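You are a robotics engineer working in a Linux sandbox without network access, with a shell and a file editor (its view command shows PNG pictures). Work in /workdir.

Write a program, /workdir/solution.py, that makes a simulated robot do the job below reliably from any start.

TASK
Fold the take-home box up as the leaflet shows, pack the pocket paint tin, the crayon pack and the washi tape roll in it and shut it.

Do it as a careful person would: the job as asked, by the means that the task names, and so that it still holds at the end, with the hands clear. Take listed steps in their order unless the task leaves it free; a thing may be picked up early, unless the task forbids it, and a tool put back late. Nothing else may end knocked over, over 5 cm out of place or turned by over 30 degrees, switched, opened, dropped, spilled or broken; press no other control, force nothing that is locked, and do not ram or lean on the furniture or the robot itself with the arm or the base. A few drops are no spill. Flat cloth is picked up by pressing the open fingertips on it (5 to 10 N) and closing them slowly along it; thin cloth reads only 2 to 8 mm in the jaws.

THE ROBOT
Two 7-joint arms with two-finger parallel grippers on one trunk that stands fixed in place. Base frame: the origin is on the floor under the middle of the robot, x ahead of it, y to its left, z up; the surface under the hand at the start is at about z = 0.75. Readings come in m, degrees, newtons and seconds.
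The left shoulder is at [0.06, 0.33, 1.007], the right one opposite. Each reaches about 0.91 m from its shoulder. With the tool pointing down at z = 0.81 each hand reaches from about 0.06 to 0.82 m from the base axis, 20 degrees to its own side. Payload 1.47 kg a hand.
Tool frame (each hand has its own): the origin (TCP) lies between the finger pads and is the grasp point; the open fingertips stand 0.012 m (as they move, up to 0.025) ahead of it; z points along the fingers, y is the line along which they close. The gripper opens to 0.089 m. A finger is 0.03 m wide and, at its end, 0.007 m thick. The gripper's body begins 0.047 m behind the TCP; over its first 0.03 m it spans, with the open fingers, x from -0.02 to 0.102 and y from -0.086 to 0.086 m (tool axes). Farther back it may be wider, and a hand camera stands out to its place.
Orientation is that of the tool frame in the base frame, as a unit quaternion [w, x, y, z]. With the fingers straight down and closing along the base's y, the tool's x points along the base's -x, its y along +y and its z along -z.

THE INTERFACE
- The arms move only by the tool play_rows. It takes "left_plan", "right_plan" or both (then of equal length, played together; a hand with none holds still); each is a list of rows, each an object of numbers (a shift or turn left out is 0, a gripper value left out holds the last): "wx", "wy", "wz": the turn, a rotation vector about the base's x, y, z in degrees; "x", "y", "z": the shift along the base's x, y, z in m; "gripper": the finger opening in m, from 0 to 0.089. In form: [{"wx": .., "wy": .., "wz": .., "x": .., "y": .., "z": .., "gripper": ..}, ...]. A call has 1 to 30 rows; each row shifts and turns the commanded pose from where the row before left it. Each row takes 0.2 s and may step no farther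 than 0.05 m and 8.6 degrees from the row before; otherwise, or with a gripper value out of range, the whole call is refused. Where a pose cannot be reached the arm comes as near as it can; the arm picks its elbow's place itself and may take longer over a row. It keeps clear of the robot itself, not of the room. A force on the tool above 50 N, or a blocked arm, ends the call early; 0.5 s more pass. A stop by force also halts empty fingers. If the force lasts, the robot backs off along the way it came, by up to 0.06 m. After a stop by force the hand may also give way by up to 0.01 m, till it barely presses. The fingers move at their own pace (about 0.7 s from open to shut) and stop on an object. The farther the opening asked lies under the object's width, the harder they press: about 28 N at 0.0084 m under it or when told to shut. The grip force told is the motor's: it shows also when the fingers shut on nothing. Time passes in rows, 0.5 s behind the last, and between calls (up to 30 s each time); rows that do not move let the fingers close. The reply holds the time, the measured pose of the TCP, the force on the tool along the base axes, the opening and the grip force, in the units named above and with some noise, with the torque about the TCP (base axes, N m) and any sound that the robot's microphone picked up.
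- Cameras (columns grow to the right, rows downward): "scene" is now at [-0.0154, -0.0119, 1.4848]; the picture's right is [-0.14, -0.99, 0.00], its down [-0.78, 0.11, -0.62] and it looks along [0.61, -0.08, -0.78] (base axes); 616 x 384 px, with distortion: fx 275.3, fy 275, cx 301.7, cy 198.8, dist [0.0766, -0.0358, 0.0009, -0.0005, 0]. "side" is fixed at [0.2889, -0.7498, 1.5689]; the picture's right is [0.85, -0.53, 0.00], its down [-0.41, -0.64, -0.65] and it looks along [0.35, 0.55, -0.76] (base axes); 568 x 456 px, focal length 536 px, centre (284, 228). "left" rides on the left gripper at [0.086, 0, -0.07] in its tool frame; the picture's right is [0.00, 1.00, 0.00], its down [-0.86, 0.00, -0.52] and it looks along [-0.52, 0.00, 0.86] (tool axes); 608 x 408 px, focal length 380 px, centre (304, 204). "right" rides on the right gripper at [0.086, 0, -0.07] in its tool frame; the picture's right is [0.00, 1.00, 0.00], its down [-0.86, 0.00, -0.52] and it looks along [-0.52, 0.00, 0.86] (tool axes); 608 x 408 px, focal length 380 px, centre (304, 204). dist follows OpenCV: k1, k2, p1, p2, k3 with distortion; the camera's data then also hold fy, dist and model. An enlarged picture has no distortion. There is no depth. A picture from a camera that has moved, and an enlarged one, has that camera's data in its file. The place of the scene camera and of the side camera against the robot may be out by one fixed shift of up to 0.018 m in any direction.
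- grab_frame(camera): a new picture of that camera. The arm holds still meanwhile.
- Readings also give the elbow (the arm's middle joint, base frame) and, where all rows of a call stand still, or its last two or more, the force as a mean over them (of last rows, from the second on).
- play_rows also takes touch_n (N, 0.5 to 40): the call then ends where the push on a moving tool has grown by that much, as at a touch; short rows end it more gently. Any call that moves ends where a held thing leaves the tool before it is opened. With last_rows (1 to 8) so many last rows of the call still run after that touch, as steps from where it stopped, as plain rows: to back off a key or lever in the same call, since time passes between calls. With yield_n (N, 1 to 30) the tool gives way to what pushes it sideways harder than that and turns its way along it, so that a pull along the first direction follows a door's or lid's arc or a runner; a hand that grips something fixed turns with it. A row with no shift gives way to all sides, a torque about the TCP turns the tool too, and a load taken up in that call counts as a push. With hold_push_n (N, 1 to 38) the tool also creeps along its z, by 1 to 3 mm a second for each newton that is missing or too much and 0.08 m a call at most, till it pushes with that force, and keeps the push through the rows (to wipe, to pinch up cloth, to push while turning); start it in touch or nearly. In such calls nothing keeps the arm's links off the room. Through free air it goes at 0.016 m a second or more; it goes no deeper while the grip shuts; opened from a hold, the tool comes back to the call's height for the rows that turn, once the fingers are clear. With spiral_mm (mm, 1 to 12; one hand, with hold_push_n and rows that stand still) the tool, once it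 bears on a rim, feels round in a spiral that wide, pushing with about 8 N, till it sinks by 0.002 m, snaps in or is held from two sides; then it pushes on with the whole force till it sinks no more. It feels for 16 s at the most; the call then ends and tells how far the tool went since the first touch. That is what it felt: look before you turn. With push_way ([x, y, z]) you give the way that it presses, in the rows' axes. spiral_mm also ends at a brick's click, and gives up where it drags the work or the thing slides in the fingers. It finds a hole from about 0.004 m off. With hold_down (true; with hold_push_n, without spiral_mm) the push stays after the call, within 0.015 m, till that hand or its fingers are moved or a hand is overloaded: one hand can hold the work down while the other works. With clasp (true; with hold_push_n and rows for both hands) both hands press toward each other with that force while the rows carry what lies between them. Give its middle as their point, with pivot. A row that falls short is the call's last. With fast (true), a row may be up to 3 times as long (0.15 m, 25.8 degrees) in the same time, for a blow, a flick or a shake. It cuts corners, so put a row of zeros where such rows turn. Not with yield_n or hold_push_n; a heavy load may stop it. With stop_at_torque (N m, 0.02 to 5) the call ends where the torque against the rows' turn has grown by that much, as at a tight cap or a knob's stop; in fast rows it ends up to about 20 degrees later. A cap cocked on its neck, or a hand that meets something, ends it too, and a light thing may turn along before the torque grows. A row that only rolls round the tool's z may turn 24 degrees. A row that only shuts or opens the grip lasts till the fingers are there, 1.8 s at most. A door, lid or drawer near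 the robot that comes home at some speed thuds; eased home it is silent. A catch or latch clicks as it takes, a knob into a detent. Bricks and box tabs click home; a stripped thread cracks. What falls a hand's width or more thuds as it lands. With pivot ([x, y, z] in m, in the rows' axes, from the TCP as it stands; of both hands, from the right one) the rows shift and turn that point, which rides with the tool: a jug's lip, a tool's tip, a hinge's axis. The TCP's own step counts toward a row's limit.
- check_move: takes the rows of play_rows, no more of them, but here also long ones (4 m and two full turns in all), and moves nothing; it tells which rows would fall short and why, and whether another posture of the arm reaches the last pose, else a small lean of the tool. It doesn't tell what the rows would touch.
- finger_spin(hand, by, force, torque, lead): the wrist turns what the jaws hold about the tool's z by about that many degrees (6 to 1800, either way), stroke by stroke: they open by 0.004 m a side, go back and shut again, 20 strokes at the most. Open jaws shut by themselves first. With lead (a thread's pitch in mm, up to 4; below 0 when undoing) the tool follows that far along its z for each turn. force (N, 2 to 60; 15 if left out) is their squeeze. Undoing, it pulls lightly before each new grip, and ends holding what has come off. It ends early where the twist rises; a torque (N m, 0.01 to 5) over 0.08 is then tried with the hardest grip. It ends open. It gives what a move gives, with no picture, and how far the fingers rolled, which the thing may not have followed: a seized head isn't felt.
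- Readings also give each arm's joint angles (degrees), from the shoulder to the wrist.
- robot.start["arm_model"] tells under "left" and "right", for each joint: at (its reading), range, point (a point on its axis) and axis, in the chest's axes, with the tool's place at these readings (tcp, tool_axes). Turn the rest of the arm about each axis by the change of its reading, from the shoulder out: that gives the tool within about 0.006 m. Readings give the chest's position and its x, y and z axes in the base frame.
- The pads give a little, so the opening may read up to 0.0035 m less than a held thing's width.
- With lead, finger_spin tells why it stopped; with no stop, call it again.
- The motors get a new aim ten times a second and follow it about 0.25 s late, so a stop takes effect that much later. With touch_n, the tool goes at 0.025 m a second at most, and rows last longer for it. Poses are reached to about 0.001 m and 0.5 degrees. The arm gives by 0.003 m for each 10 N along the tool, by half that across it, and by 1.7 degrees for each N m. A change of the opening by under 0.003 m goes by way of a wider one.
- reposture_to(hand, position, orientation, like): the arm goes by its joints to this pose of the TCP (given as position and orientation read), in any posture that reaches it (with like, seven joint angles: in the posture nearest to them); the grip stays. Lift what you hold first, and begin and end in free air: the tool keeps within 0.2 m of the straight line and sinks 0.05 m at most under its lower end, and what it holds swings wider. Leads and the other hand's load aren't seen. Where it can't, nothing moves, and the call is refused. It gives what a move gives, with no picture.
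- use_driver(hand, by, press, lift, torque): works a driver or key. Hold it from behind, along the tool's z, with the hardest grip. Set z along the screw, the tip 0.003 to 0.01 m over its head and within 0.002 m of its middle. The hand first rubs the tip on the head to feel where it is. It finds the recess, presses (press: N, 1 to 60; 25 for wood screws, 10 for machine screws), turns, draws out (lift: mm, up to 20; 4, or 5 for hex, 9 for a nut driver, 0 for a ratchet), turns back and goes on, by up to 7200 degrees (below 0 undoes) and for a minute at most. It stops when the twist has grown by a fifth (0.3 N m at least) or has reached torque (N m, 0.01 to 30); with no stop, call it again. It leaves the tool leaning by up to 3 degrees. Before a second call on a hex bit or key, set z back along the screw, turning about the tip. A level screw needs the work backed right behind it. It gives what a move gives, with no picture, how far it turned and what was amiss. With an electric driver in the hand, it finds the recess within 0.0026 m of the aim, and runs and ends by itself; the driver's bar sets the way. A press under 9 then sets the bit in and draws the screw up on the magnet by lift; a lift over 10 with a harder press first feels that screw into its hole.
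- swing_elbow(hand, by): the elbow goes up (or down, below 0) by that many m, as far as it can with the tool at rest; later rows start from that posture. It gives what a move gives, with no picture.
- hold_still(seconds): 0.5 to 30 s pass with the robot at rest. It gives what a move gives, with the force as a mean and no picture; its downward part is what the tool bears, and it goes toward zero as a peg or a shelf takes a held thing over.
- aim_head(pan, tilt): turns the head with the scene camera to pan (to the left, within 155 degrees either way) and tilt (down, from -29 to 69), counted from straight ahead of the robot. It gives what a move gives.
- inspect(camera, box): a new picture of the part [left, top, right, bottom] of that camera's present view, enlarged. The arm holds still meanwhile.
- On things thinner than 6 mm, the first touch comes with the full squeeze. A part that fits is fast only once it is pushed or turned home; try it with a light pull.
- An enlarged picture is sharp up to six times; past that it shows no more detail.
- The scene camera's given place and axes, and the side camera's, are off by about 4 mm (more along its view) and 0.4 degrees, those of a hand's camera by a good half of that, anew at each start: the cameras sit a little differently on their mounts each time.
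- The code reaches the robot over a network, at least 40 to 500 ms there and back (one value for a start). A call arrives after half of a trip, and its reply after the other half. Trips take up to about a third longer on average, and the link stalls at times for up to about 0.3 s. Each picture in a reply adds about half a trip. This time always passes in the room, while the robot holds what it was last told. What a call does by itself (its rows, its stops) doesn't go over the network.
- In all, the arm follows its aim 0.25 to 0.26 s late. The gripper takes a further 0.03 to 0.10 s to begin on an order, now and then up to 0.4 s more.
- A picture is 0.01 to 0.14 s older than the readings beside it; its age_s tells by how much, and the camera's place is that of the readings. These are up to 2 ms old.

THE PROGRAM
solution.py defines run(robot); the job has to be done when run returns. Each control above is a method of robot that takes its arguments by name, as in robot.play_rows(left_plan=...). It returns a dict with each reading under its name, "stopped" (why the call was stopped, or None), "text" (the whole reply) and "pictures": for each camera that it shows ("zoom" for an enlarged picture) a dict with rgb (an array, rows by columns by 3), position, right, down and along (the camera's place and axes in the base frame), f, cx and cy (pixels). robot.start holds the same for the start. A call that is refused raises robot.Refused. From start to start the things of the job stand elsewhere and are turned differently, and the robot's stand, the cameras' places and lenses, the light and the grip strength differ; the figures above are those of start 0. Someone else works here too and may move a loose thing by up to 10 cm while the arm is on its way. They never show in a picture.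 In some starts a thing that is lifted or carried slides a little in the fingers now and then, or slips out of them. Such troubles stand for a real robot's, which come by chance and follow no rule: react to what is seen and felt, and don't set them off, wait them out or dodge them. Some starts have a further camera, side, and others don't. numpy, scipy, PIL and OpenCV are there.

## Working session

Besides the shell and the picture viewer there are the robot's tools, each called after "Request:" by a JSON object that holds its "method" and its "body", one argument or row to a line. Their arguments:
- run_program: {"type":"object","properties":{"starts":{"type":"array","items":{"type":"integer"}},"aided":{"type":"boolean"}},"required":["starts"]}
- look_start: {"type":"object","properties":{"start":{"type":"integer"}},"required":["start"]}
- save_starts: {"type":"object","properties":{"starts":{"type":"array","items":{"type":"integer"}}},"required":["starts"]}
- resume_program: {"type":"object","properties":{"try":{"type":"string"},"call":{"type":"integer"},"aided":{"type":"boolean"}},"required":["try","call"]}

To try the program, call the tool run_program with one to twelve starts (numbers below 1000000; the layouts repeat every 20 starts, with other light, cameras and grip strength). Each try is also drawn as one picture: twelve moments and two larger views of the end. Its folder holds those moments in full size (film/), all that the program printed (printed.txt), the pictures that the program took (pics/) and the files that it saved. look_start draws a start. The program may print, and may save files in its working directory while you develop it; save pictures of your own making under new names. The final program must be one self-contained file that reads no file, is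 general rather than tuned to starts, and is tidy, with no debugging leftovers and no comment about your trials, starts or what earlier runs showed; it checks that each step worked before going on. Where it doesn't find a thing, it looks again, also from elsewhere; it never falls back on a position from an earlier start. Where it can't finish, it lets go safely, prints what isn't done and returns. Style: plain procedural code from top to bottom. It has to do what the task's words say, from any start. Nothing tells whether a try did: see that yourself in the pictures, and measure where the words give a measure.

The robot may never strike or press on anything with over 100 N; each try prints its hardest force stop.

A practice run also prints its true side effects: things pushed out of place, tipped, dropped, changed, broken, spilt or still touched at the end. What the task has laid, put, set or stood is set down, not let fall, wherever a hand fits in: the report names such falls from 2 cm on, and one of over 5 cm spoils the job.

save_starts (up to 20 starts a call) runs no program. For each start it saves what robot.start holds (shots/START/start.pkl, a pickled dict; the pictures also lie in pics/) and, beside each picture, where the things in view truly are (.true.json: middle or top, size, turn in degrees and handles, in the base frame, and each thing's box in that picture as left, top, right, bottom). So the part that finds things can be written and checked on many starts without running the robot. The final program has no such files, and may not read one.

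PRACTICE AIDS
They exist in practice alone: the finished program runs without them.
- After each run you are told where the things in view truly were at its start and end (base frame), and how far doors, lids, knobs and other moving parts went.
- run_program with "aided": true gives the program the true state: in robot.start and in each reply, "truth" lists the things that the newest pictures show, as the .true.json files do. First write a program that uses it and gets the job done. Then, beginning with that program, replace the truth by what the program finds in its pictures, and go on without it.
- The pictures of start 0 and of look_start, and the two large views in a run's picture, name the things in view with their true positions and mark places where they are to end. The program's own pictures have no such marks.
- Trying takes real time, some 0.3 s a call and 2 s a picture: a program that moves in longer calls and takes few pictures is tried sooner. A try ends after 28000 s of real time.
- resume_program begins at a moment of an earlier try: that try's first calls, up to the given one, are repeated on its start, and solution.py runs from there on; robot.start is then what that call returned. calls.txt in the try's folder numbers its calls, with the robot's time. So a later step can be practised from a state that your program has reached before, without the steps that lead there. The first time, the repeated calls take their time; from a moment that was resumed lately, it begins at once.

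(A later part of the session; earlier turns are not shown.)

Request:
{"method": "run_program", "body": {
  "starts": [12,16,7,11,2,6],
  "aided": true
}}

```text
start 12: the program ran to its end; ended at 842 s after 429 calls; force stops 0; side effects: none; picture: runs/062_start12/film.png
truly, at the start (base frame, m): take-home box middle [0.452, -0.082, 0.751], turned -166.0 degrees; pocket paint tin middle [0.487, 0.203, 0.759], turned 154.0 degrees; take-home box inside top [0.453, -0.084, 0.753], turned -166.0 degrees; crayon pack middle [0.686, 0.113, 0.759], turned -118.0 degrees; washi tape roll middle [0.363, 0.16, 0.759], turned -82.0 degrees; take-home box back wall middle [0.481, -0.192, 0.751], turned to -0.0 degrees (shut 90.0, open 0.0); take-home box right back ear middle [0.376, -0.218, 0.751], turned to 0.0 degrees (shut 90.0, open 0.0); take-home box right side middle [0.348, -0.109, 0.751], turned to -0.0 degrees (shut 90.0, open 0.0); take-home box inner wall middle [0.409, 0.085, 0.751], turned to -0.0 degrees (shut 90.0, open 0.0); take-home box lid middle [0.508, -0.296, 0.751], turned to 0.0 degrees (shut 90.0, open 0.0); take-home box left back ear middle [0.585, -0.164, 0.751], turned to 0.0 degrees (shut 90.0, open 0.0); take-home box right lid wing middle [0.414, -0.324, 0.751], turned to 0.0 degrees (shut 90.0, open 0.0); take-home box wall top middle [0.417, 0.057, 0.751], turned to -0.0 degrees (shut 90.0, open 0.0); take-home box left side middle [0.557, -0.055, 0.751], turned to -0.0 degrees (shut 90.0, open 0.0); take-home box left front ear middle [0.529, 0.054, 0.751], turned to -0.0 degrees (shut 90.0, open 0.0); take-home box front wall middle [0.424, 0.028, 0.751], turned to -0.0 degrees (shut 90.0, open 0.0)
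truly, at the end (base frame, m): take-home box middle [0.44, -0.137, 0.751], turned 173.0 degrees; pocket paint tin middle [0.403, -0.167, 0.762], turned 82.0 degrees; take-home box inside top [0.44, -0.139, 0.753], turned 173.0 degrees; crayon pack middle [0.473, -0.167, 0.762], turned -98.0 degrees; washi tape roll middle [0.431, -0.093, 0.762], turned -140.0 degrees; take-home box right back ear middle [0.377, -0.213, 0.778], turned to 89.8 degrees (shut 90.0, open 0.0); take-home box back wall middle [0.429, -0.224, 0.778], turned to 87.6 degrees (shut 90.0, open 0.0); take-home box left back ear middle [0.482, -0.227, 0.778], turned to 89.6 degrees (shut 90.0, open 0.0); take-home box lid middle [0.439, -0.144, 0.805], turned to 92.1 degrees (shut 90.0, open 0.0)
truly, parts that move: take-home box back wall turns from 90 (shut) to 0 (open) degrees: -0 at the start, -0.1 to 90.5 on the way, 87.6 at the end; take-home box right back ear turns from 90 (shut) to 0 (open) degrees: 0 at the start, -72.6 to 163.3 on the way, 89.8 at the end; take-home box right side turns from 90 (shut) to 0 (open) degrees: -0 at the start, -0 to 159.5 on the way, 89.2 at the end; take-home box inner wall turns from 90 (shut) to 0 (open) degrees: -0 at the start, -0 to 110.2 on the way, 101.4 at the end; take-home box lid turns from 90 (shut) to 0 (open) degrees: 0 at the start, -0.3 to 92.1 on the way, 92.1 at the end; take-home box left back ear turns from 90 (shut) to 0 (open) degrees: 0 at the start, -67.3 to 162.6 on the way, 89.6 at the end; take-home box right lid wing turns from 90 (shut) to 0 (open) degrees: 0 at the start, 0 to 162 on the way, 88.6 at the end; take-home box wall top turns from 90 (shut) to 0 (open) degrees: -0 at the start, -0 to 97 on the way, 77.7 at the end
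40,-5.6) e(0.2,0.4,-0.3) efF=-31/-31
  L140 (434,-138,-5.3) e(0.2,0.0,-0.2) sN=74/75 efN=75/76
  L146 (438,-139,-6.5) e(0.3,0.2,-0.3) efF=69/70
#7 fold and lock the front wall @150 t=285
  L153 (438,-138,-6.5) e(0.4,0.2,-0.2)
  L160 (438,-139,-6.5) e(0.0,0.0,-0.2) B=8/9
  L165 (440,-142,-7.6) e(0.3,-0.2,-0.1) A=2/2 B=20/21 C=5/3
Could not fold and lock the front wall: the top of the front wall is not creased.
  L176 (440,-141,-7.6) e(0.1,0.4,-0.1) A=0 B=27 C=-0
#7 fold and lock the front wall @176 t=338
  L177 (440,-141,-7.6) e(0.2,0.3,-0.1)
  L183 (441,-141,-7.6) e(0.5,0.1,-0.3) A=0/2 B=27/21
  L189 (440,-141,-7.4) e(-0.0,-0.1,-0.2) A=23/22 B=46/49 C=7/6 sF=78/77 efF=77/77
  L193 (440,-141,-7.6) e(-0.2,0.2,-0.1) A=47/44 B=37/43 efF=80/79 efN=78/78
  L221 (441,-142,-7.9) e(0.1,0.0,-0.1) A=50/51 B=52/49 C=62/64 sF=86/84 sN=83/85 efF=79/83 efN=77/83
Could not fold and lock the front wall: the tabs are not in their slots.
  L227 (441,-141,-7.9) e(-0.0,0.2,-0.1)
#7 fold and lock the front wall @227 t=432
  L228 (441,-141,-7.9) e(-0.1,0.2,-0.1)
  L234 (441,-141,-7.8) e(-0.1,0.2,-0.1)
  L263 (441,-141,-7.8) e(0.1,-0.2,-0.2) A=90/90 B=90/90 C=90/90 sF=90/89 sN=88/89 efF=90/90 efN=90/90
#8 raise the back wall @263 t=493
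  L269 (441,-140,-7.8) e(-0.1,0.2,-0.0)
  L275 (441,-141,-7.8) e(0.0,-0.3,-0.1)
  L282 (442,-141,-7.9) e(-0.3,-0.4,0.2) lid=7
  L295 (441,-145,-8.2) e(-0.6,-0.2,-0.1) B=90/78 !B=90/78 C=90/101 !C=90/101 ebN=86/86 bk=28/27
#9 fold the near wing @295 t=562
  L298 (441,-145,-8.1) e(-0.6,-0.4,-0.0) !B=90/78 !C=90/101
  L307 (441,-145,-8.1) e(-0.3,-0.1,0.0) !B=90/78 !C=90/101 lid=11 wN=64/65
  L319 (442,-145,-7.7) e(-0.4,0.0,-0.1) !B=90/78 !C=90/101 efN=86/90 wN=88
#10 fold the far wing @319 t=616
  L320 (442,-145,-7.7) e(-0.5,0.0,-0.1) !B=90/78 !C=90/101
  L329 (441,-145,-8.0) e(-0.7,-0.3,-0.1) !B=90/78 !C=90/101 lid=8 wF=67/65
  L341 (441,-144,-8.1) e(-0.5,-0.2,-0.0) !B=90/78 !C=90/101 wF=90
#11 fold the flap @341 t=665
  L342 (441,-144,-8.1) e(-0.2,-0.3,-0.0) !B=90/78 !C=90/101
  L354 (441,-144,-8.2) e(-0.3,0.1,-0.0) !B=90/78 !C=90/101 bk=25/24 fl=55/54
#12 pack the items @354 t=688
  L364 (440,-142,-7.9) e(-0.3,0.1,-0.3) efF=86 lid=8/10 wF=90/89 wN=87/89
#13 shut the lid @404 t=783
  L405 (439,-142,-7.8) e(-0.2,0.3,-0.2)
  L411 (440,-140,-7.6) e(0.5,-0.4,-0.0) !B=90/78 !C=90/101 efF=86/90 efN=83/90 ebF=86/90 ebN=86/90 bk=91/90 lid=66/66
  L429 (439,-136,-7.5) e(-0.8,1.2,-0.3) sN=91 efN=87 bk=86/88 lid=91/92 fl=87
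The box is folded, packed and shut.

start 16: the program ran to its end; ended at 717 s after 396 calls; force stops 1, the hardest at 50 N; side effects: none; picture: runs/062_start16/film.png
truly, at the start (base frame, m): take-home box middle [0.397, -0.087, 0.751], turned 158.0 degrees; pocket paint tin middle [0.412, 0.322, 0.759], turned -126.0 degrees; take-home box inside top [0.397, -0.089, 0.753], turned 158.0 degrees; crayon pack middle [0.562, 0.312, 0.759], turned 35.0 degrees; washi tape roll middle [0.351, 0.167, 0.759], turned -43.0 degrees; take-home box left side middle [0.498, -0.128, 0.751], turned to -0.0 degrees (shut 90.0, open 0.0); take-home box front wall middle [0.439, 0.018, 0.751], turned to -0.0 degrees (shut 90.0, open 0.0); take-home box left front ear middle [0.539, -0.023, 0.751], turned to -0.0 degrees (shut 90.0, open 0.0); take-home box wall top middle [0.451, 0.046, 0.751], turned to -0.0 degrees (shut 90.0, open 0.0); take-home box inner wall middle [0.462, 0.073, 0.751], turned to -0.0 degrees (shut 90.0, open 0.0); take-home box right side middle [0.297, -0.047, 0.751], turned to -0.0 degrees (shut 90.0, open 0.0); take-home box right front ear middle [0.339, 0.057, 0.751], turned to -0.0 degrees (shut 90.0, open 0.0); take-home box back wall middle [0.355, -0.192, 0.751], turned to -0.0 degrees (shut 90.0, open 0.0); take-home box left back ear middle [0.456, -0.232, 0.751], turned to 0.0 degrees (shut 90.0, open 0.0); box leaflet middle [0.721, -0.158, 0.883], turned -92.0 degrees; take-home box right back ear middle [0.255, -0.151, 0.751], turned to 0.0 degrees (shut 90.0, open 0.0)
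truly, at the end (base frame, m): take-home box middle [0.409, -0.159, 0.751], turned 174.0 degrees; pocket paint tin middle [0.373, -0.185, 0.762], turned -96.0 degrees; take-home box inside top [0.409, -0.161, 0.753], turned 174.0 degrees; crayon pack middle [0.44, -0.189, 0.762], turned 83.0 degrees; washi tape roll middle [0.399, -0.111, 0.762], turned -91.0 degrees; take-home box right back ear middle [0.348, -0.236, 0.778], turned to 89.8 degrees (shut 90.0, open 0.0); take-home box back wall middle [0.4, -0.245, 0.778], turned to 90.2 degrees (shut 90.0, open 0.0); take-home box left back ear middle [0.453, -0.247, 0.778], turned to 89.8 degrees (shut 90.0, open 0.0); take-home box lid middle [0.409, -0.164, 0.805], turned to 89.7 degrees (shut 90.0, open 0.0); take-home box right lid wing middle [0.332, -0.152, 0.784], turned to 88.4 degrees (shut 90.0, open 0.0); take-home box right side middle [0.328, -0.15, 0.778], turned to 89.2 degrees (shut 90.0, open 0.0); take-home box left lid wing middle [0.486, -0.169, 0.784], turned to 90.1 degrees (shut 90.0, open 0.0)
truly, parts that move: take-home box left side turns from 90 (shut) to 0 (open) degrees: -0 at the start, -0 to 159 on the way, 89.2 at the end; take-home box front wall turns from 90 (shut) to 0 (open) degrees: -0 at the start, -0 to 92.3 on the way, 89.7 at the end; take-home box left front ear turns from 90 (shut) to 0 (open) degrees: -0 at the start, -69.3 to 151.7 on the way, 89.6 at the end; take-home box wall top turns from 90 (shut) to 0 (open) degrees: -0 at the start, -0 to 89.8 on the way, 73.8 at the end; take-home box inner wall turns from 90 (shut) to 0 (open) degrees: -0 at the start, -0 to 110.1 on the way, 105.1 at the end; take-home box right side turns from 90 (shut) to 0 (open) degrees: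 -0 at the start, -0 to 160.3 on the way, 89.2 at the end; take-home box right front ear turns from 90 (shut) to 0 (open) degrees: -0 at the start, -74.9 to 149.8 on the way, 89.6 at the end; take-home box back wall turns from 90 (shut) to 0 (open) degrees: -0 at the start, -0.2 to 90.4 on the way, 90.2 at the end
.0) ebN=76/75
  STOP 117 stopped in row 4 (left hand): the force on the tool passed its limit at 50 N (the readings are from after the 
Could not fold the back ears: the right hand could not go on: stopped in row 4 (left hand): the force on the tool passed its limit at 50 N (the readings are from after the stop); the commanded pose is now the measured one.
  L128 (407,-165,-6.9) e(0.9,0.9,0.0) efF=-27 ebF=85/85
#5 fold the back ears @128 t=214
  L129 (407,-165,-6.9) e(1.1,0.9,-0.0)
  L135 (408,-167,-7.0) e(1.1,0.9,0.1) efF=-27/-28
#6 fold the front ears @140 t=234
  L146 (408,-167,-6.9) e(1.1,0.8,0.1)
  L151 (409,-167,-6.9) e(1.1,0.8,-0.0)
  L158 (407,-165,-6.4) e(0.7,0.8,-0.1) sN=75/76 efN=71/72
  L164 (412,-164,-7.2) e(1.0,0.8,0.0) sF=80/79 efF=75/76
#7 fold and lock the front wall @168 t=287
  L170 (412,-164,-7.2) e(0.8,0.9,0.0)
  L177 (412,-164,-7.2) e(1.0,1.0,-0.1) A=3/4 B=21/20 C=3/2
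  L182 (412,-164,-7.2) e(0.9,0.8,-0.1) A=24/25 B=44/44 efF=78/79 efN=74/77
  L186 (412,-164,-7.3) e(1.3,0.6,-0.2) A=42/44 B=46/40 C=1/3 sF=78/77 efF=80/81
  L214 (412,-163,-7.2) e(0.7,1.1,0.0) A=90/90 B=90/89 C=90/90 sF=90/89 sN=88/89 efF=90/90 efN=88/90
#8 raise the back wall @214 t=366
  L220 (412,-163,-7.3) e(1.4,1.4,-0.2) efF=86
  L227 (413,-163,-7.3) e(1.4,1.4,-0.2) efF=86/90
  L234 (413,-162,-7.6) e(1.8,1.5,-0.3) lid=8
  L248 (412,-163,-7.4) e(-0.1,1.5,-0.2) B=90/73 !B=90/73 C=90/106 !C=90/106 ebN=83/85 bk=26/22 lid=12
#9 fold the near wing @248 t=436
  L249 (412,-163,-7.3) e(0.2,1.3,-0.2) !B=90/73 !C=90/106 ebN=85/85
  L258 (413,-163,-7.2) e(0.2,1.6,-0.2) !B=90/73 !C=90/106 bk=23/20 lid=18 wN=63/64
  L270 (414,-164,-6.6) e(0.6,1.4,-0.1) !B=90/73 !C=90/106 lid=23 wN=88
#10 fold the far wing @270 t=482
  L271 (414,-164,-6.5) e(0.7,1.3,-0.1) !B=90/73 !C=90/106
  L280 (414,-165,-6.4) e(0.7,1.3,-0.1) !B=90/73 !C=90/106 lid=13 wF=67/65
  L292 (414,-164,-6.5) e(0.6,1.3,0.1) !B=90/73 !C=90/106 bk=24/23 lid=19 wF=93
#11 fold the flap @292 t=525
  L293 (413,-164,-6.5) e(0.5,1.2,0.1) !B=90/73 !C=90/106
  L304 (414,-164,-6.7) e(0.8,1.6,-0.0) !B=90/73 !C=90/106 lid=15 fl=57/56
#12 pack the items @304 t=544
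  L314 (411,-162,-6.1) e(0.9,1.7,-0.1) lid=15/17 wF=92/91 wN=88/89
Trying again: the crayon pack is not where it was to go.
#13 shut the lid @372 t=663
  L373 (410,-162,-6.0) e(0.7,1.6,-0.1)
  L379 (410,-159,-6.2) e(0.9,1.7,0.1) !B=90/74 !C=90/105 ebF=85/90 ebN=85/90 bk=90/90 lid=65/65
  L396 (411,-157,-6.2) e(1.3,1.7,0.0) lid=92/90 fl=87
The box is folded, packed and shut.

start 7: the program ran to its end; ended at 749 s after 447 calls; force stops 0; side effects: none; picture: runs/062_start7/film.png
truly, at the start (base frame, m): take-home box middle [0.469, -0.135, 0.751], turned 164.0 degrees; pocket paint tin middle [0.474, 0.206, 0.759], turned 72.0 degrees; take-home box inside top [0.469, -0.136, 0.753], turned 164.0 degrees; crayon pack middle [0.673, 0.22, 0.759], turned 165.0 degrees; washi tape roll middle [0.373, 0.112, 0.759], turned 45.0 degrees; take-home box front wall middle [0.501, -0.026, 0.751], turned to -0.0 degrees (shut 90.0, open 0.0); take-home box right side middle [0.365, -0.105, 0.751], turned to -0.0 degrees (shut 90.0, open 0.0); take-home box wall top middle [0.509, 0.003, 0.751], turned to -0.0 degrees (shut 90.0, open 0.0); take-home box right front ear middle [0.397, 0.003, 0.751], turned to -0.0 degrees (shut 90.0, open 0.0); take-home box left side middle [0.573, -0.165, 0.751], turned to -0.0 degrees (shut 90.0, open 0.0); take-home box inner wall middle [0.517, 0.031, 0.751], turned to -0.0 degrees (shut 90.0, open 0.0); take-home box back wall middle [0.438, -0.244, 0.751], turned to -0.0 degrees (shut 90.0, open 0.0); take-home box left front ear middle [0.604, -0.057, 0.751], turned to -0.0 degrees (shut 90.0, open 0.0); take-home box right back ear middle [0.334, -0.213, 0.751], turned to 0.0 degrees (shut 90.0,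 open 0.0); take-home box left back ear middle [0.542, -0.273, 0.751], turned to 0.0 degrees (shut 90.0, open 0.0); take-home box lid middle [0.408, -0.347, 0.751], turned to 0.0 degrees (shut 90.0, open 0.0)
truly, at the end (base frame, m): take-home box middle [0.482, -0.118, 0.751], turned 176.0 degrees; pocket paint tin middle [0.445, -0.148, 0.762], turned 86.0 degrees; take-home box inside top [0.482, -0.12, 0.753], turned 176.0 degrees; crayon pack middle [0.51, -0.143, 0.762], turned 85.0 degrees; washi tape roll middle [0.467, -0.077, 0.762], turned -4.0 degrees; take-home box right back ear middle [0.423, -0.197, 0.778], turned to 89.7 degrees (shut 90.0, open 0.0); take-home box back wall middle [0.475, -0.206, 0.778], turned to 87.6 degrees (shut 90.0, open 0.0); take-home box left back ear middle [0.528, -0.205, 0.778], turned to 89.6 degrees (shut 90.0, open 0.0)
truly, parts that move: take-home box front wall turns from 90 (shut) to 0 (open) degrees: -0 at the start, -0 to 90.6 on the way, 89.5 at the end; take-home box right side turns from 90 (shut) to 0 (open) degrees: -0 at the start, -0 to 160.1 on the way, 89.3 at the end; take-home box wall top turns from 90 (shut) to 0 (open) degrees: -0 at the start, -0 to 102.9 on the way, 83.3 at the end; take-home box right front ear turns from 90 (shut) to 0 (open) degrees: -0 at the start, -74 to 151.8 on the way, 89.6 at the end; take-home box left side turns from 90 (shut) to 0 (open) degrees: -0 at the start, -0 to 155.9 on the way, 89.3 at the end; take-home box inner wall turns from 90 (shut) to 0 (open) degrees: -0 at the start, -0 to 109.8 on the way, 95.9 at the end; take-home box back wall turns from 90 (shut) to 0 (open) degrees: -0 at the start, -0.1 to 90.5 on the way, 87.6 at the end; take-home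 box left front ear turns from 90 (shut) to 0 (open) degrees: -0 at the start, -58 to 151.2 on the way, 89.6 at the end
 e(-0.9,-1.1,-0.1) efF=-30
  L147 (442,-129,-5.1) e(-1.1,-1.1,-0.1) efF=-30/-30
  L154 (440,-125,-5.1) e(-0.8,-1.2,-0.2) sN=71/73 efN=75/77
  L161 (444,-124,-5.8) e(-1.0,-1.3,-0.2) efF=69/69
#7 fold and lock the front wall @165 t=263
  L168 (444,-124,-5.8) e(-1.2,-1.2,-0.2)
  L177 (443,-125,-5.5) e(-0.8,-1.1,-0.1) B=14/16 C=3/0
  L182 (445,-127,-6.4) e(-0.6,-1.0,-0.3) A=15/16 B=52/51 C=5/3 sF=78/76 efF=73/73
  L186 (446,-127,-6.7) e(-0.6,-1.0,-0.2) A=41/42 B=58/51 !B=58/51 efF=81/81 efN=79/80
Could not fold and lock the front wall: the inner wall does not lie against the ears.
  L212 (446,-126,-6.7) e(-0.3,-0.9,-0.2) A=46 B=46 C=20 sF=83 sN=81
#7 fold and lock the front wall @212 t=344
  L213 (445,-126,-6.5) e(-0.9,-0.9,-0.0) A=50 B=44 C=16
  L218 (445,-126,-6.5) e(-1.1,-1.3,-0.1) A=50/49 B=44/51 C=15/9 sF=82/81 sN=82/83
  L246 (446,-126,-6.5) e(-1.2,-1.3,0.0) A=90/90 B=90/92 C=90/88 sF=90/89 sN=88/89 efF=90/90 efN=90/90
#8 raise the back wall @246 t=394
  L252 (445,-126,-6.6) e(-0.4,-0.7,-0.1)
  L258 (446,-126,-6.6) e(-0.9,-1.2,-0.2)
  L266 (446,-126,-6.7) e(-1.0,-1.7,-0.1) lid=7
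  L279 (446,-130,-6.8) e(-1.3,-1.0,-0.1) B=90/83 C=90/96 ebF=88/88 ebN=84/84 bk=28/27 lid=8/10
#9 fold the near wing @279 t=453
  L282 (446,-130,-6.9) e(-1.7,-1.2,-0.1)
  L291 (446,-130,-7.2) e(-1.1,-1.1,-0.1) wN=63/64
  >> 294 right hand out of reach, approached as far as the arm can: row 11 (row 11: the arm would meet the robot's body; short by 0.005 m and 2.0 degrees)
Could not fold the near wing: the right hand could not go on: out of reach.
  L306 (475,-120,-4.7) e(-8.6,-0.8,0.2) sF=88 efF=86 efN=86 bk=33/26 lid=6/13 wN=74/72
#9 fold the near wing @306 t=507
  L307 (483,-121,-5.1) e(-1.1,-1.3,-0.2) bk=28/26 lid=10/13 wN=70/72
  L314 (484,-122,-5.0) e(-1.0,-1.2,-0.1) sF=90/89 efF=86/90 efN=86/90
  L327 (485,-122,-4.7) e(-1.2,-1.2,-0.0) wN=84
#10 fold the far wing @327 t=543
  L328 (485,-122,-4.6) e(-1.2,-1.3,0.0)
  L339 (484,-122,-5.2) e(-1.4,-1.2,-0.2) wF=67/64
  L351 (484,-122,-5.1) e(-1.1,-0.9,-0.1) wF=90
#11 fold the flap @351 t=585
  L353 (484,-122,-5.1) e(-1.2,-1.0,-0.0)
  L364 (485,-122,-5.2) e(-0.7,-1.1,-0.1) lid=9/10 fl=57
#12 pack the items @364 t=605
  L374 (482,-119,-4.9) e(-0.6,-1.0,-0.3) wF=90/89 wN=84/86 fl=57/56
#13 shut the lid @423 t=699
  L424 (481,-119,-4.9) e(-1.1,-1.0,-0.1)
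  L430 (481,-119,-4.6) e(-0.2,-1.3,-0.3) ebF=86/90 ebN=86/90 bk=91/90 lid=65/65
  L447 (480,-118,-4.4) e(-1.8,0.4,0.1) sN=91 bk=86/88 lid=91 fl=87
The box is folded, packed and shut.

start 11: the program ran to its end; ended at 175 s after 120 calls; force stops 3, the hardest at 50 N; side effects: none; picture: runs/062_start11/film.png
truly, at the start (base frame, m): take-home box middle [0.43, -0.298, 0.751], turned -169.0 degrees; pocket paint tin middle [0.39, 0.173, 0.759], turned -114.0 degrees; take-home box inside top [0.431, -0.299, 0.753], turned -169.0 degrees; crayon pack middle [0.566, -0.051, 0.759], turned 10.0 degrees; washi tape roll middle [0.297, -0.018, 0.759], turned 42.0 degrees; take-home box inner wall middle [0.398, -0.128, 0.751], turned to -0.0 degrees (shut 90.0, open 0.0); take-home box right side middle [0.324, -0.318, 0.751], turned to -0.0 degrees (shut 90.0, open 0.0); take-home box wall top middle [0.404, -0.157, 0.751], turned to -0.0 degrees (shut 90.0, open 0.0); take-home box right back ear middle [0.345, -0.428, 0.751], turned to 0.0 degrees (shut 90.0, open 0.0); take-home box back wall middle [0.452, -0.409, 0.751], turned to -0.0 degrees (shut 90.0, open 0.0); take-home box left front ear middle [0.516, -0.167, 0.751], turned to -0.0 degrees (shut 90.0, open 0.0); take-home box right front ear middle [0.303, -0.207, 0.751], turned to -0.0 degrees (shut 90.0, open 0.0); take-home box front wall middle [0.409, -0.186, 0.751], turned to -0.0 degrees (shut 90.0, open 0.0); take-home box left side middle [0.537, -0.277, 0.751], turned to -0.0 degrees (shut 90.0, open 0.0); take-home box left back ear middle [0.558, -0.388, 0.751], turned to 0.0 degrees (shut 90.0, open 0.0); take-home box lid middle [0.472, -0.515, 0.751],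 turned to 0.0 degrees (shut 90.0, open 0.0)
truly, at the end (base frame, m): take-home box middle [0.436, -0.309, 0.751], turned -169.0 degrees; pocket paint tin middle [0.39, 0.173, 0.759], turned -114.0 degrees; take-home box inside top [0.436, -0.31, 0.753], turned -169.0 degrees; crayon pack middle [0.621, 0.011, 0.759], turned 11.0 degrees; washi tape roll middle [0.294, 0.104, 0.759], turned 41.0 degrees; take-home box right back ear middle [0.35, -0.439, 0.752], turned to 0.0 degrees (shut 90.0, open 0.0); take-home box right lid wing middle [0.381, -0.548, 0.752], turned to 0.0 degrees (shut 90.0, open 0.0); take-home box lid middle [0.477, -0.526, 0.751], turned to -0.0 degrees (shut 90.0, open 0.0); take-home box back wall middle [0.457, -0.42, 0.751], turned to 0.0 degrees (shut 90.0, open 0.0); take-home box right side middle [0.329, -0.329, 0.752], turned to 0.1 degrees (shut 90.0, open 0.0); take-home box lid flap middle [0.496, -0.628, 0.751], turned to 0.0 degrees (shut 90.0, open 0.0); take-home box left lid wing middle [0.573, -0.511, 0.752], turned to 0.1 degrees (shut 90.0, open 0.0); take-home box left back ear middle [0.563, -0.399, 0.752], turned to 0.0 degrees (shut 90.0, open 0.0); take-home box right front ear middle [0.309, -0.218, 0.752], turned to 0.0 degrees (shut 90.0, open 0.0); folded painting t-shirt middle [0.639, 0.525, 0.781], turned -89.0 degrees; take-home box left side middle [0.542, -0.289, 0.752], turned to 0.2 degrees (shut 90.0, open 0.0)
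truly, parts that move: take-home box inner wall turns from 90 (shut) to 0 (open) degrees: -0 at the start, -0 to -0 on the way, -0 at the end; take-home box right side turns from 90 (shut) to 0 (open) degrees: -0 at the start, -0 to 0.1 on the way, 0.1 at the end; take-home box wall top turns from 90 (shut) to 0 (open) degrees: -0 at the start, -0 to -0 on the way, -0 at the end; take-home box right back ear turns from 90 (shut) to 0 (open) degrees: 0 at the start, 0 to 0 on the way, 0 at the end; take-home box back wall turns from 90 (shut) to 0 (open) degrees: -0 at the start, -0 to 0.1 on the way, 0 at the end; take-home box left front ear turns from 90 (shut) to 0 (open) degrees: -0 at the start, -0 to -0 on the way, 0 at the end; take-home box right front ear turns from 90 (shut) to 0 (open) degrees: -0 at the start, -0 to -0 on the way, 0 at the end; take-home box front wall turns from 90 (shut) to 0 (open) degrees: -0 at the start, -0 to -0 on the way, 0 at the end
#0 find the blank @0 t=0
#1 make room @25 t=40
  work [ 390. -160.   -5.]
#2 fold the near side @57 t=82
  L58 (429,-297,10.8) e(-0.8,0.8,-0.1)
  L65 (431,-301,10.7) e(-0.9,0.6,-0.1)
  STOP 67 stopped in row 5 (right hand): the force on the tool passed its limit at 50 N (the readings are from after the
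Could not fold the near side: the right hand could not go on: stopped in row 5 (right hand): the force on the tool passed its limit at 50 N (the readings are from after the stop); the commanded pose is now the measured one.
  L78 (431,-301,10.7) e(-0.7,1.0,-0.2)
#2 fold the near side @78 t=112
  L79 (431,-301,10.7) e(-0.8,0.9,-0.2)
  L86 (433,-305,10.7) e(-0.8,0.8,0.0)
  STOP 88 stopped in row 5 (right hand): the force on the tool passed its limit at 50 N (the readings are from after the
Could not fold the near side: the right hand could not go on: stopped in row 5 (right hand): the force on the tool passed its limit at 50 N (the readings are from after the stop); the commanded pose is now the measured one.
  L99 (433,-305,10.7) e(-0.9,0.7,0.0)
#2 fold the near side @99 t=143
  L100 (433,-305,10.7) e(-0.9,0.8,0.0)
  L107 (435,-308,10.6) e(-1.1,0.7,-0.0)
  STOP 109 stopped in row 6 (right hand): the force on the tool passed its limit at 50 N (the readings are from after the
Could not fold the near side: the right hand could not go on: stopped in row 6 (right hand): the force on the tool passed its limit at 50 N (the readings are from after the stop); the commanded pose is now the measured one.
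  L120 (435,-308,10.6) e(-0.7,1.1,-0.1)
#2 fold the near side @120 t=175
dev stop

start 2: the program ran to its end; ended at 452 s after 281 calls; force stops 1, the hardest at 50 N; side effects: none; picture: runs/062_start2/film.png
truly, at the start (base frame, m): take-home box middle [0.533, -0.229, 0.751], turned -164.0 degrees; pocket paint tin middle [0.55, 0.133, 0.759], turned -97.0 degrees; take-home box inside top [0.533, -0.231, 0.753], turned -164.0 degrees; crayon pack middle [0.7, -0.055, 0.759], turned -79.0 degrees; washi tape roll middle [0.468, 0.024, 0.759], turned -5.0 degrees; take-home box inner wall middle [0.485, -0.063, 0.751], turned to -0.0 degrees (shut 90.0, open 0.0); take-home box right side middle [0.429, -0.259, 0.751], turned to -0.0 degrees (shut 90.0, open 0.0); take-home box right front ear middle [0.398, -0.151, 0.751], turned to -0.0 degrees (shut 90.0, open 0.0); take-home box wall top middle [0.493, -0.092, 0.751], turned to -0.0 degrees (shut 90.0, open 0.0); take-home box front wall middle [0.502, -0.121, 0.751], turned to -0.0 degrees (shut 90.0, open 0.0); take-home box right back ear middle [0.46, -0.367, 0.751], turned to 0.0 degrees (shut 90.0, open 0.0); take-home box left front ear middle [0.606, -0.091, 0.751], turned to -0.0 degrees (shut 90.0, open 0.0); take-home box back wall middle [0.564, -0.338, 0.751], turned to -0.0 degrees (shut 90.0, open 0.0); take-home box left side middle [0.637, -0.2, 0.751], turned to -0.0 degrees (shut 90.0, open 0.0); take-home box right lid wing middle [0.501, -0.472, 0.751], turned to 0.0 degrees (shut 90.0, open 0.0); take-home box left back ear middle [0.668, -0.308, 0.751], turned to 0.0 degrees (shut 90.0, open 0.0)
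truly, at the end (base frame, m): take-home box middle [0.422, -0.2, 0.751], turned -169.0 degrees; pocket paint tin middle [0.577, 0.264, 0.759], turned -97.0 degrees; take-home box inside top [0.422, -0.202, 0.753], turned -169.0 degrees; crayon pack middle [0.697, 0.197, 0.759], turned -79.0 degrees; washi tape roll middle [0.455, 0.227, 0.759], turned -4.0 degrees; take-home box right lid wing middle [0.369, -0.44, 0.752], turned to -0.0 degrees (shut 90.0, open 0.0); take-home box lid flap middle [0.485, -0.519, 0.752], turned to -0.1 degrees (shut 90.0, open 0.0); take-home box lid middle [0.464, -0.417, 0.752], turned to -0.1 degrees (shut 90.0, open 0.0); take-home box right back ear middle [0.378, -0.29, 0.785], turned to 97.1 degrees (shut 90.0, open 0.0); take-home box back wall middle [0.443, -0.312, 0.752], turned to 0.1 degrees (shut 90.0, open 0.0); take-home box left back ear middle [0.497, -0.273, 0.784], turned to 85.0 degrees (shut 90.0, open 0.0); take-home box left lid wing middle [0.561, -0.402, 0.752], turned to 0.2 degrees (shut 90.0, open 0.0); take-home box right side middle [0.335, -0.218, 0.777], turned to 75.0 degrees (shut 90.0, open 0.0); take-home box left side middle [0.508, -0.183, 0.777], turned to 75.8 degrees (shut 90.0, open 0.0)
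truly, parts that move: take-home box inner wall turns from 90 (shut) to 0 (open) degrees: -0 at the start, -0.1 to 14.3 on the way, 3.2 at the end; take-home box right side turns from 90 (shut) to 0 (open) degrees: -0 at the start, -0 to 159.4 on the way, 75 at the end; take-home box right front ear turns from 90 (shut) to 0 (open) degrees: -0 at the start, -72 to 151.6 on the way, 77.9 at the end; take-home box wall top turns from 90 (shut) to 0 (open) degrees: -0 at the start, -0.1 to 42 on the way, 18 at the end; take-home box front wall turns from 90 (shut) to 0 (open) degrees: -0 at the start, -0 to 78.1 on the way, 39.6 at the end; take-home box right back ear turns from 90 (shut) to 0 (open) degrees: 0 at the start, -72 to 165.7 on the way, 97.1 at the end; take-home box left front ear turns from 90 (shut) to 0 (open) degrees: -0 at the start, -73.9 to 150.7 on the way, 77.2 at the end; take-home box back wall turns from 90 (shut) to 0 (open) degrees: -0 at the start, -0.5 to 0.2 on the way, 0.1 at the end
81/82 efN=-32/-33 ebN=-33/-33
#3 slide the box within reach @95 t=142
  L101 (532,-231,17.7) e(-0.4,-0.2,0.0)
  L112 (519,-47,-4.9) e(-0.5,-0.3,-0.0)
#4 fold the far side @112 t=171
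  L113 (520,-47,-5.0) e(-0.4,-0.3,-0.0)
  L118 (521,-48,-5.1) e(-0.1,-0.4,-0.2)
  L129 (521,-48,-5.2) e(-0.2,-0.6,-0.2) sF=18/18
  L140 (521,-48,-5.3) e(-0.4,-0.2,-0.0) sF=85/84 efF=-34/-35 ebF=-35/-34
#5 fold the back ears @140 t=218
  L143 (521,-47,-5.3) e(-0.4,-0.4,-0.1)
  STOP 147 stopped in row 2 (left hand): the force on the tool passed its limit at 50 N (the readings are from after the 
Could not fold the back ears: the right hand could not go on: stopped in row 2 (left hand): the force on the tool passed its limit at 50 N (the readings are from after the stop); the commanded pose is now the measured one.
  L161 (412,-194,10.1) e(-0.7,-0.0,-0.1) sN=67/68 efF=-27 ebN=98/98
#5 fold the back ears @161 t=249
  L162 (412,-194,10.1) e(-0.7,-0.2,-0.1)
  L167 (414,-197,10.0) e(-0.4,0.1,-0.0) efF=-27/-27
  L174 (420,-203,11.5) e(-1.1,0.3,0.1) ebF=85/85
#6 fold the front ears @178 t=280
  L184 (420,-203,11.5) e(-0.8,0.4,0.1) sF=83/82
  L189 (420,-203,11.6) e(-0.7,-0.0,0.0)
  L196 (417,-201,12.6) e(-1.0,-0.2,0.1) sN=76/76 efN=77/77
  L202 (421,-201,10.9) e(-0.7,-0.3,0.1) efF=70/71 ebF=87/85
#7 fold and lock the front wall @206 t=328
  L210 (421,-201,10.9) e(-0.8,-0.3,0.1)
  L217 (421,-202,11.0) e(-0.6,-0.4,-0.1) A=3/6 B=20/16 C=2/1
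  L222 (422,-201,10.9) e(0.6,-0.5,-0.2) A=32/36 B=26/18 !B=26/18 sF=79/76 sN=73/75 efF=77/77 ebF=89/85
Could not fold and lock the front wall: the top of the front wall is not creased.
  L233 (421,-201,10.8) e(0.5,-0.5,-0.2) A=17 B=48 ebF=85/85
#7 fold and lock the front wall @233 t=374
  L234 (421,-201,10.8) e(0.7,-0.5,-0.2) A=23 B=41 C=-0
  L240 (423,-201,10.9) e(1.4,-0.6,-0.3) A=28/35 !A=28/35 B=33/18 !B=33/18
  L246 (421,-201,11.1) e(-0.7,-0.2,0.1) A=37/38 B=20/18 C=5/3 ebF=88/85
Could not fold and lock the front wall: the top of the front wall is not creased.
  L257 (422,-201,10.9) e(0.8,-0.2,-0.3) A=31 B=32 C=2 ebF=85/85
#7 fold and lock the front wall @257 t=412
  L258 (421,-201,11.1) e(-0.0,-0.2,-0.2) A=35 B=28 C=-2
  L264 (421,-201,11.2) e(-0.5,-0.1,-0.1) A=36/38 B=27/18 !B=27/18 C=-3/3
  L270 (421,-201,11.2) e(-0.5,0.0,-0.1) B=20/18 C=5/3 ebF=87/85
Could not fold and lock the front wall: the top of the front wall is not creased.
  L281 (422,-201,11.0) e(0.1,-0.2,-0.1) A=18 B=35 C=24 ebF=85/85
#7 fold and lock the front wall @281 t=452
dev stop

start 6: the program ran to its end; ended at 314 s after 205 calls; force stops 0; side effects: none; picture: runs/062_start6/film.png
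truly, at the start (base frame, m): take-home box middle [0.329, -0.009, 0.751], turned 177.0 degrees; pocket paint tin middle [0.358, 0.286, 0.759], turned -119.0 degrees; take-home box inside top [0.329, -0.011, 0.753], turned 177.0 degrees; crayon pack middle [0.534, 0.259, 0.759], turned -67.0 degrees; washi tape roll middle [0.545, 0.153, 0.759], turned 142.0 degrees; take-home box inner wall middle [0.339, 0.163, 0.751], turned to -0.0 degrees (shut 90.0, open 0.0); take-home box wall top middle [0.337, 0.134, 0.751], turned to -0.0 degrees (shut 90.0, open 0.0); take-home box left front ear middle [0.443, 0.097, 0.751], turned to -0.0 degrees (shut 90.0, open 0.0); take-home box left side middle [0.437, -0.015, 0.751], turned to -0.0 degrees (shut 90.0, open 0.0); take-home box front wall middle [0.336, 0.104, 0.751], turned to -0.0 degrees (shut 90.0, open 0.0); take-home box left back ear middle [0.43, -0.128, 0.751], turned to 0.0 degrees (shut 90.0, open 0.0); take-home box back wall middle [0.322, -0.122, 0.751], turned to -0.0 degrees (shut 90.0, open 0.0); take-home box right side middle [0.221, -0.002, 0.751], turned to -0.0 degrees (shut 90.0, open 0.0); take-home box right front ear middle [0.228, 0.11, 0.751], turned to -0.0 degrees (shut 90.0, open 0.0); take-home box right back ear middle [0.214, -0.115, 0.751], turned to 0.0 degrees (shut 90.0, open 0.0); take-home box left lid wing middle [0.413, -0.239, 0.751], turned to 0.0 degrees (shut 90.0, open 0.0)
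truly, at the end (base frame, m): take-home box middle [0.302, -0.141, 0.752], turned 179.0 degrees; pocket paint tin middle [0.358, 0.286, 0.759], turned -119.0 degrees; take-home box inside top [0.302, -0.143, 0.753], turned 179.0 degrees; crayon pack middle [0.534, 0.259, 0.759], turned -67.0 degrees; washi tape roll middle [0.545, 0.153, 0.759], turned 142.0 degrees; take-home box lid flap middle [0.299, -0.466, 0.752], turned to 0.0 degrees (shut 90.0, open 0.0); take-home box lid middle [0.3, -0.362, 0.751], turned to 0.0 degrees (shut 90.0, open 0.0); take-home box left lid wing middle [0.398, -0.367, 0.752], turned to 0.1 degrees (shut 90.0, open 0.0); take-home box right lid wing middle [0.203, -0.365, 0.752], turned to 0.0 degrees (shut 90.0, open 0.0); take-home box left back ear middle [0.402, -0.25, 0.775], turned to -32.5 degrees (shut 90.0, open 0.0); take-home box back wall middle [0.301, -0.254, 0.751], turned to -0.0 degrees (shut 90.0, open 0.0); take-home box right back ear middle [0.2, -0.248, 0.775], turned to -33.1 degrees (shut 90.0, open 0.0); folded painting t-shirt middle [0.589, 0.675, 0.781], turned -89.0 degrees; take-home box left side middle [0.388, -0.142, 0.778], turned to 81.4 degrees (shut 90.0, open 0.0)
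truly, parts that move: take-home box inner wall turns from 90 (shut) to 0 (open) degrees: -0 at the start, -0 to -0 on the way, -0 at the end; take-home box wall top turns from 90 (shut) to 0 (open) degrees: -0 at the start, -0 to -0 on the way, -0 at the end; take-home box left front ear turns from 90 (shut) to 0 (open) degrees: -0 at the start, -69.4 to 0.1 on the way, -32.5 at the end; take-home box left side turns from 90 (shut) to 0 (open) degrees: -0 at the start, -0 to 158.8 on the way, 81.4 at the end; take-home box front wall turns from 90 (shut) to 0 (open) degrees: -0 at the start, -0 to 0.1 on the way, 0.1 at the end; take-home box left back ear turns from 90 (shut) to 0 (open) degrees: 0 at the start, -69.4 to 0.2 on the way, -32.5 at the end; take-home box back wall turns from 90 (shut) to 0 (open) degrees: -0 at the start, -0.1 to 0.1 on the way, -0 at the end; take-home box right side turns from 90 (shut) to 0 (open) degrees: -0 at the start, -0 to 159.4 on the way, 81.4 at the end
#0 find the blank @0 t=0
#1 make room @25 t=42
  work [ 300. -140.    0.]
#2 fold the near side @29 t=42
  L30 (329,-10,-3.7) e(-0.6,-0.7,-0.3)
  L36 (329,-10,-3.7) e(-0.4,-1.0,-0.3)
  L48 (323,-10,-3.5) e(-6.2,-1.5,-0.3) sN=20/20
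Could not fold the near side: the box does not look as it should.
  L59 (328,-9,-3.4) e(-0.2,-1.4,-0.3) sN=0
#2 fold the near side @59 t=84
  L60 (328,-9,-3.4) e(-0.2,-1.2,-0.3)
  L66 (328,-10,-3.4) e(-0.1,-0.5,-0.3) sN=0/20 !sN=0/20
  L80 (322,-10,-3.4) e(-5.8,-1.2,-0.4) sN=26/26
Could not fold the near side: the box does not look as it should.
  L91 (327,-9,-3.2) e(-0.4,-0.7,-0.3)
#2 fold the near side @91 t=127
  L92 (327,-9,-3.2) e(-0.3,-0.7,-0.3)
  L98 (327,-9,-3.2) e(-0.0,-0.8,-0.3)
  L109 (328,-9,-2.8) e(-0.2,-0.9,-0.2) sN=80/82 efN=-33/-33 ebN=-33/-33
#3 slide the box within reach @109 t=159
  L115 (327,-8,-2.7) e(-0.5,-0.7,-0.3)
  L126 (301,-140,-0.5) e(-0.5,-0.3,-0.2)
#4 fold the far side @126 t=184
  L127 (301,-140,-0.5) e(-0.6,-0.4,-0.2)
  L132 (301,-141,-0.6) e(-0.6,-0.9,-0.3)
  L141 (301,-141,-0.8) e(-0.3,-1.3,-0.2) sF=16/19
  L151 (301,-141,-0.8) e(-0.7,-0.7,-0.2) sF=83/82 efF=-34/-33 ebF=-33/-33
#5 fold the back ears @151 t=226
  L154 (301,-141,-0.8) e(-0.7,-0.7,-0.3)
  >> 156 right hand out of reach, approached as far as the arm can: row 7 (row 7: joint 2, 4 at its end (1 is at the shoulder); short by 0.024 m and 0.0 degrees)
Could not fold the back ears: the right hand could not go on: out of reach.
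  L167 (301,-140,-0.7) e(-0.6,-0.4,-0.4)
#5 fold the back ears @167 t=251
  L168 (301,-140,-0.7) e(-0.4,-0.6,-0.4)
  L173 (301,-141,-0.8) e(-0.6,-0.8,-0.3)
  >> 175 right hand out of reach, approached as far as the arm can: row 7 (row 7: joint 2, 4 at its end (1 is at the shoulder); short by 0.026 m and 0.0 degrees)
Could not fold the back ears: the right hand could not go on: out of reach.
  L186 (301,-140,-0.7) e(-0.7,-0.6,-0.3) efF=-32
#5 fold the back ears @186 t=283
  L187 (301,-140,-0.7) e(-0.7,-0.6,-0.3)
  L192 (302,-142,-0.8) e(-0.6,-0.6,-0.1) efF=-32/-32
  >> 194 right hand out of reach, approached as far as the arm can: row 7 (row 7: joint 2, 4 at its end (1 is at the shoulder); short by 0.026 m and 0.0 degrees)
Could not fold the back ears: the right hand could not go on: out of reach.
  L205 (302,-142,-0.8) e(-0.5,-0.7,-0.2)
#5 fold the back ears @205 t=314
dev stop
```

```bash
cd /workdir; echo 11; dev/tr 062_start11 58 68; head -c 900 runs/062_start11/stops.txt; echo; echo 2; dev/tr 062_start2 141 148; echo 16; grep -A8 "^#5" runs/062_start16/printed.txt | head -12; dev/tr 062_start16 104 118
```

```text
11
59 hold.approach:235 L[-1.1 48.8 11.3] F[-1 -0 0] g0.1/22
60 fold_side.hold:266 L[0.3 48 5 ] F[0 -0 2] g0.1/22  row 1 (left hand): the force on the tool changed 
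61 hold.press:241 L[1.3 45.2 3.4] F[-4 10 27] g0.1/22
62 brace.press:241 L[1.2 45.2 3.5] F[3 1 26] g0.1/23
63 brace.press:241 L[1.3 45.2 3.5] F[4 2 27] g0.1/23
64 brace.press:241 L[1.2 45.2 3.5] F[5 1 29] g0.1/23
67 fold_side.prise:829 R[-156.4 35.5 0.8] F[-0 0 0] g0.0/21  row 5 (right hand): the force on the tool passed 
67 {'right_plan': [{'x': 0.0, 'y': 0.0, 'z': -0.0035, 'wx': 0.0, 'wy': 0.0, 'wz': 0.0}, {'x': 0.0, 'y': 0.0, 'z': -0.0035, 'wx': 0.0, 'wy': 0.0, 'wz': 0.0}, {'x': 0.0031936414817658374, 'y': 0.0006026226729426866, 'z': 0.0, 'wx': 0.0, 'wy': 0.0, 'wz': 0.0}, {'x': 0.0031936414817658374, 'y': 0.0006026226729427436, 'z': 0.0, 'wx': 0.0, 'wy': 0.0, 'wz': 0.0}, {'x': 0.0031936414817658374, 'y': 0.0006026226729427436, 'z': 0.0, 'wx': 0.0, 'wy': 0.0, 'wz': 0.0}, {'x': 0.0031936414817658374, 'y': 0.0006026226729426866, 'z': 0.0, 'wx': 0.0, 'wy': 0.0, 'wz': 0.0}]}
t: 98.8
left_position: [0.4189, -0.2417, 0.7765]
left_orientation: [0.233, 0.968, 0.092, 0.03]
left_contact_force: [-1.0, 0.5, 2.7]
left_wrist_torque: [0.03, 0.04, -0.04]
left_grip_width: 0.0001
left_gripper_force: 23.0
left_joint angles: [32.8, 45.3, 25.2, 100.9, -20.2, 13.1, 76.9]
left_elbow: [0.2486, 0.1808, 1.1799]
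right_position: [
2
141 brace.press:241 L[-1.3 51.8 3.7] F[3 -3 13] g0.0/21
142 brace.press:241 L[-1.3 51.9 3.5] F[0 0 13] g0.0/21
144 fold_ears.approach:235 R[0.4 -193.1 127.3] F[-0 -0 -0] g50.5/0 L[-0.6 51.3 3.6] F[1 -0 13] g0.0/20
145 fold_ears.fold_ear:909 R[-145.1 -104.8 22.4] F[1 0 -0] g10.7/0 L[-0.6 51.3 3.6] F[-1 1 14] g0.0/21
146 fold_ears.fold_ear:910 R[-66.1 -51.3 22.6] F[1 -0 1] g62.1/0 L[-0.6 51.3 3.6] F[-0 1 14] g0.0/21 ebN=126
147 fold_ears.fold_ear:912 R[-67.1 -48.7 20.4] F[1 0 -0] g17.7/0 L[-0.4 51 4.6] F[1 -0 3] g0.0/0  row 2 (left hand): the force on the tool passed i sN=91 ebN=164
16
#5 fold the back ears @102 t=167
  L105 (402,-151,-5.5) e(1.1,1.0,-0.0)
  L112 (399,-154,-6.4) e(1.1,0.8,-0.0) ebN=76/75
  STOP 117 stopped in row 4 (left hand): the force on the tool passed its limit at 50 N (the readings are from after the 
Could not fold the back ears: the right hand could not go on: stopped in row 4 (left hand): the force on the tool passed its limit at 50 N (the readings are from after the stop); the commanded pose is now the measured one.
  L128 (407,-165,-6.9) e(0.9,0.9,0.0) efF=-27 ebF=85/85
#5 fold the back ears @128 t=214
  L129 (407,-165,-6.9) e(1.1,0.9,-0.0)
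  L135 (408,-167,-7.0) e(1.1,0.9,0.1) efF=-27/-28
#6 fold the front ears @140 t=234
  L146 (408,-167,-6.9) e(1.1,0.8,0.1)
  L151 (409,-167,-6.9) e(1.1,0.8,-0.0)
104 brace.press:241 L[-0.8 49.9 3.7] F[-0 -0 14] g0.0/19
106 fold_ears.approach:235 R[3.1 -191.3 130 ] F[0 1 0] g49.7/0 L[-0.6 49.4 3.8] F[-1 0 15] g0.0/18
107 fold_ears.fold_ear:909 R[-142.2 -106.2 20.8] F[1 -0 0] g10.0/0 L[-0.6 49.4 3.8] F[-1 0 15] g0.0/18
108 fold_ears.fold_ear:910 R[-64.5 -53.6 22.1] F[2 2 1] g62.0/2 L[-0.6 49.4 3.8] F[0 1 15] g0.0/17 ebN=122
109 fold_ears.fold_ear:912 R[-75.1 -55.2 20 ] F[-2 -1 0] g17.6/2 L[-1 49 3.8] F[0 -1 13] g0.0/18 sN=91 ebN=162
110 fold_ears.fold_ear:913 R[-61.9 -104.1 22.7] F[4 -0 2] g63.3/1 L[-1.7 49.3 3.8] F[-1 -1 14] g0.0/18 sN=84 ebN=78
111 fold_ears.fold_ear:914 R[-0.4 -190 129.4] F[1 -0 -0] g50.5/0 L[-1.9 49.6 3.7] F[-1 0 13] g0.0/18 sN=82 ebN=75
113 fold_ears.fold_ear:909 R[144.7 -105.9 21.6] F[0 0 1] g10.4/0 L[0.8 52.5 3.7] F[-2 -0 12] g0.0/18
114 fold_ears.fold_ear:910 R[64.6 -54.4 21.4] F[-1 -0 -0] g62.0/0 L[0.8 52.5 3.6] F[-2 -0 16] g0.0/18 ebF=126
115 fold_ears.fold_ear:912 R[75.1 -54.3 21.5] F[-0 -1 0] g17.6/0 L[1.1 51.8 3.8] F[-1 -3 13] g0.0/18 sF=88 ebF=165
116 fold_ears.fold_ear:913 R[62.7 -105.5 21.7] F[-3 2 -0] g64.9/8 L[1.9 52.6 3.7] F[-1 0 13] g0.0/18 sF=83 ebF=89
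117 fold_ears.fold_ear:914 R[67.3 -106.9 70.6] F[1 2 1] g50.2/0 L[2.7 53.7 5.4] F[-1 1 3] g0.0/0  row 4 (left hand): the force on the tool passed i sN=84 efF=-28 ebF=85
```

```bash
cd /workdir; for s in 11 2 16; do echo == $s; grep -v "^[0-9]* {" runs/062_start$s/stops.txt | head -24 | cut -c1-330 | grep -v "torque\|gripper_force\|grip_width\|chest\|head"; done; ls runs/062_start11/film
```

```text
== 11
t: 98.8
left_position: [0.4189, -0.2417, 0.7765]
left_orientation: [0.233, 0.968, 0.092, 0.03]
left_contact_force: [-1.0, 0.5, 2.7]
left_joint angles: [32.8, 45.3, 25.2, 100.9, -20.2, 13.1, 76.9]
left_elbow: [0.2486, 0.1808, 1.1799]
right_position: [0.272, -0.2947, 0.775]
right_orientation: [0.0, 0.995, 0.094, -0.016]
right_contact_force: [-0.2, 0.3, 0.1]
right_joint angles: [-12.8, -27.5, 32.5, 177.2, 29.0, 31.7, -19.8]
right_elbow: [-0.0315, -0.28, 1.2841]
right joints allow a turn about the tool's z of: [0.0, -220.0]
stops so far: 1, the hardest at 50 N
stopped in row 5 (right hand): the force on the tool passed its limit at 50 N (the readings are from after the stop); the commanded pose is now the measured one
t: 129.5
== 2
t: 232.4
left_position: [0.5255, 0.0139, 0.7765]
left_orientation: [0.22, 0.975, -0.045, -0.005]
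left_contact_force: [0.8, -0.5, 3.3]
left_joint angles: [5.1, 31.6, 25.3, 116.5, 24.0, 26.6, -0.2]
left_elbow: [0.2521, 0.2898, 1.2322]
right_position: [0.4491, -0.0897, 0.7954]
right_orientation: [0.0, 0.739, 0.674, 0.003]
right_contact_force: [0.7, 0.4, -0.3]
right_joint angles: [9.2, 15.0, 22.2, 131.3, -9.8, 34.9, -46.0]
right_elbow: [0.1749, -0.2904, 1.278]
right joints allow a turn about the tool's z of: [230.0, -160.0]
stops so far: 1, the hardest at 50 N
stopped in row 2 (left hand): the force on the tool passed its limit at 50 N (the readings are from after the stop); the commanded pose is now the measured one
== 16
t: 199.6
left_position: [0.4079, -0.0902, 0.7772]
left_orientation: [0.223, 0.974, -0.047, -0.003]
left_contact_force: [-0.7, 1.5, 2.6]
left_joint angles: [11.3, 30.0, 36.0, 126.8, 14.1, 12.3, 22.2]
left_elbow: [0.2349, 0.2639, 1.2391]
right_position: [0.4533, -0.2673, 0.8431]
right_orientation: [0.006, 0.745, 0.667, 0.003]
right_contact_force: [1.2, 1.9, 0.7]
right_joint angles: [-5.6, -2.4, 14.8, 142.5, 0.3, 39.2, -74.7]
right_elbow: [0.1006, -0.3201, 1.3013]
right joints allow a turn about the tool's z of: [250.0, -100.0]
stops so far: 1, the hardest at 50 N
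stopped in row 4 (left hand): the force on the tool passed its limit at 50 N (the readings are from after the stop); the commanded pose is now the measured one
00_0s.png
01_18s.png
02_31s.png
03_41s.png
04_51s.png
05_69s.png
06_79s.png
07_99s.png
08_111s.png
09_136s.png
10_151s.png
11_175s.png
```

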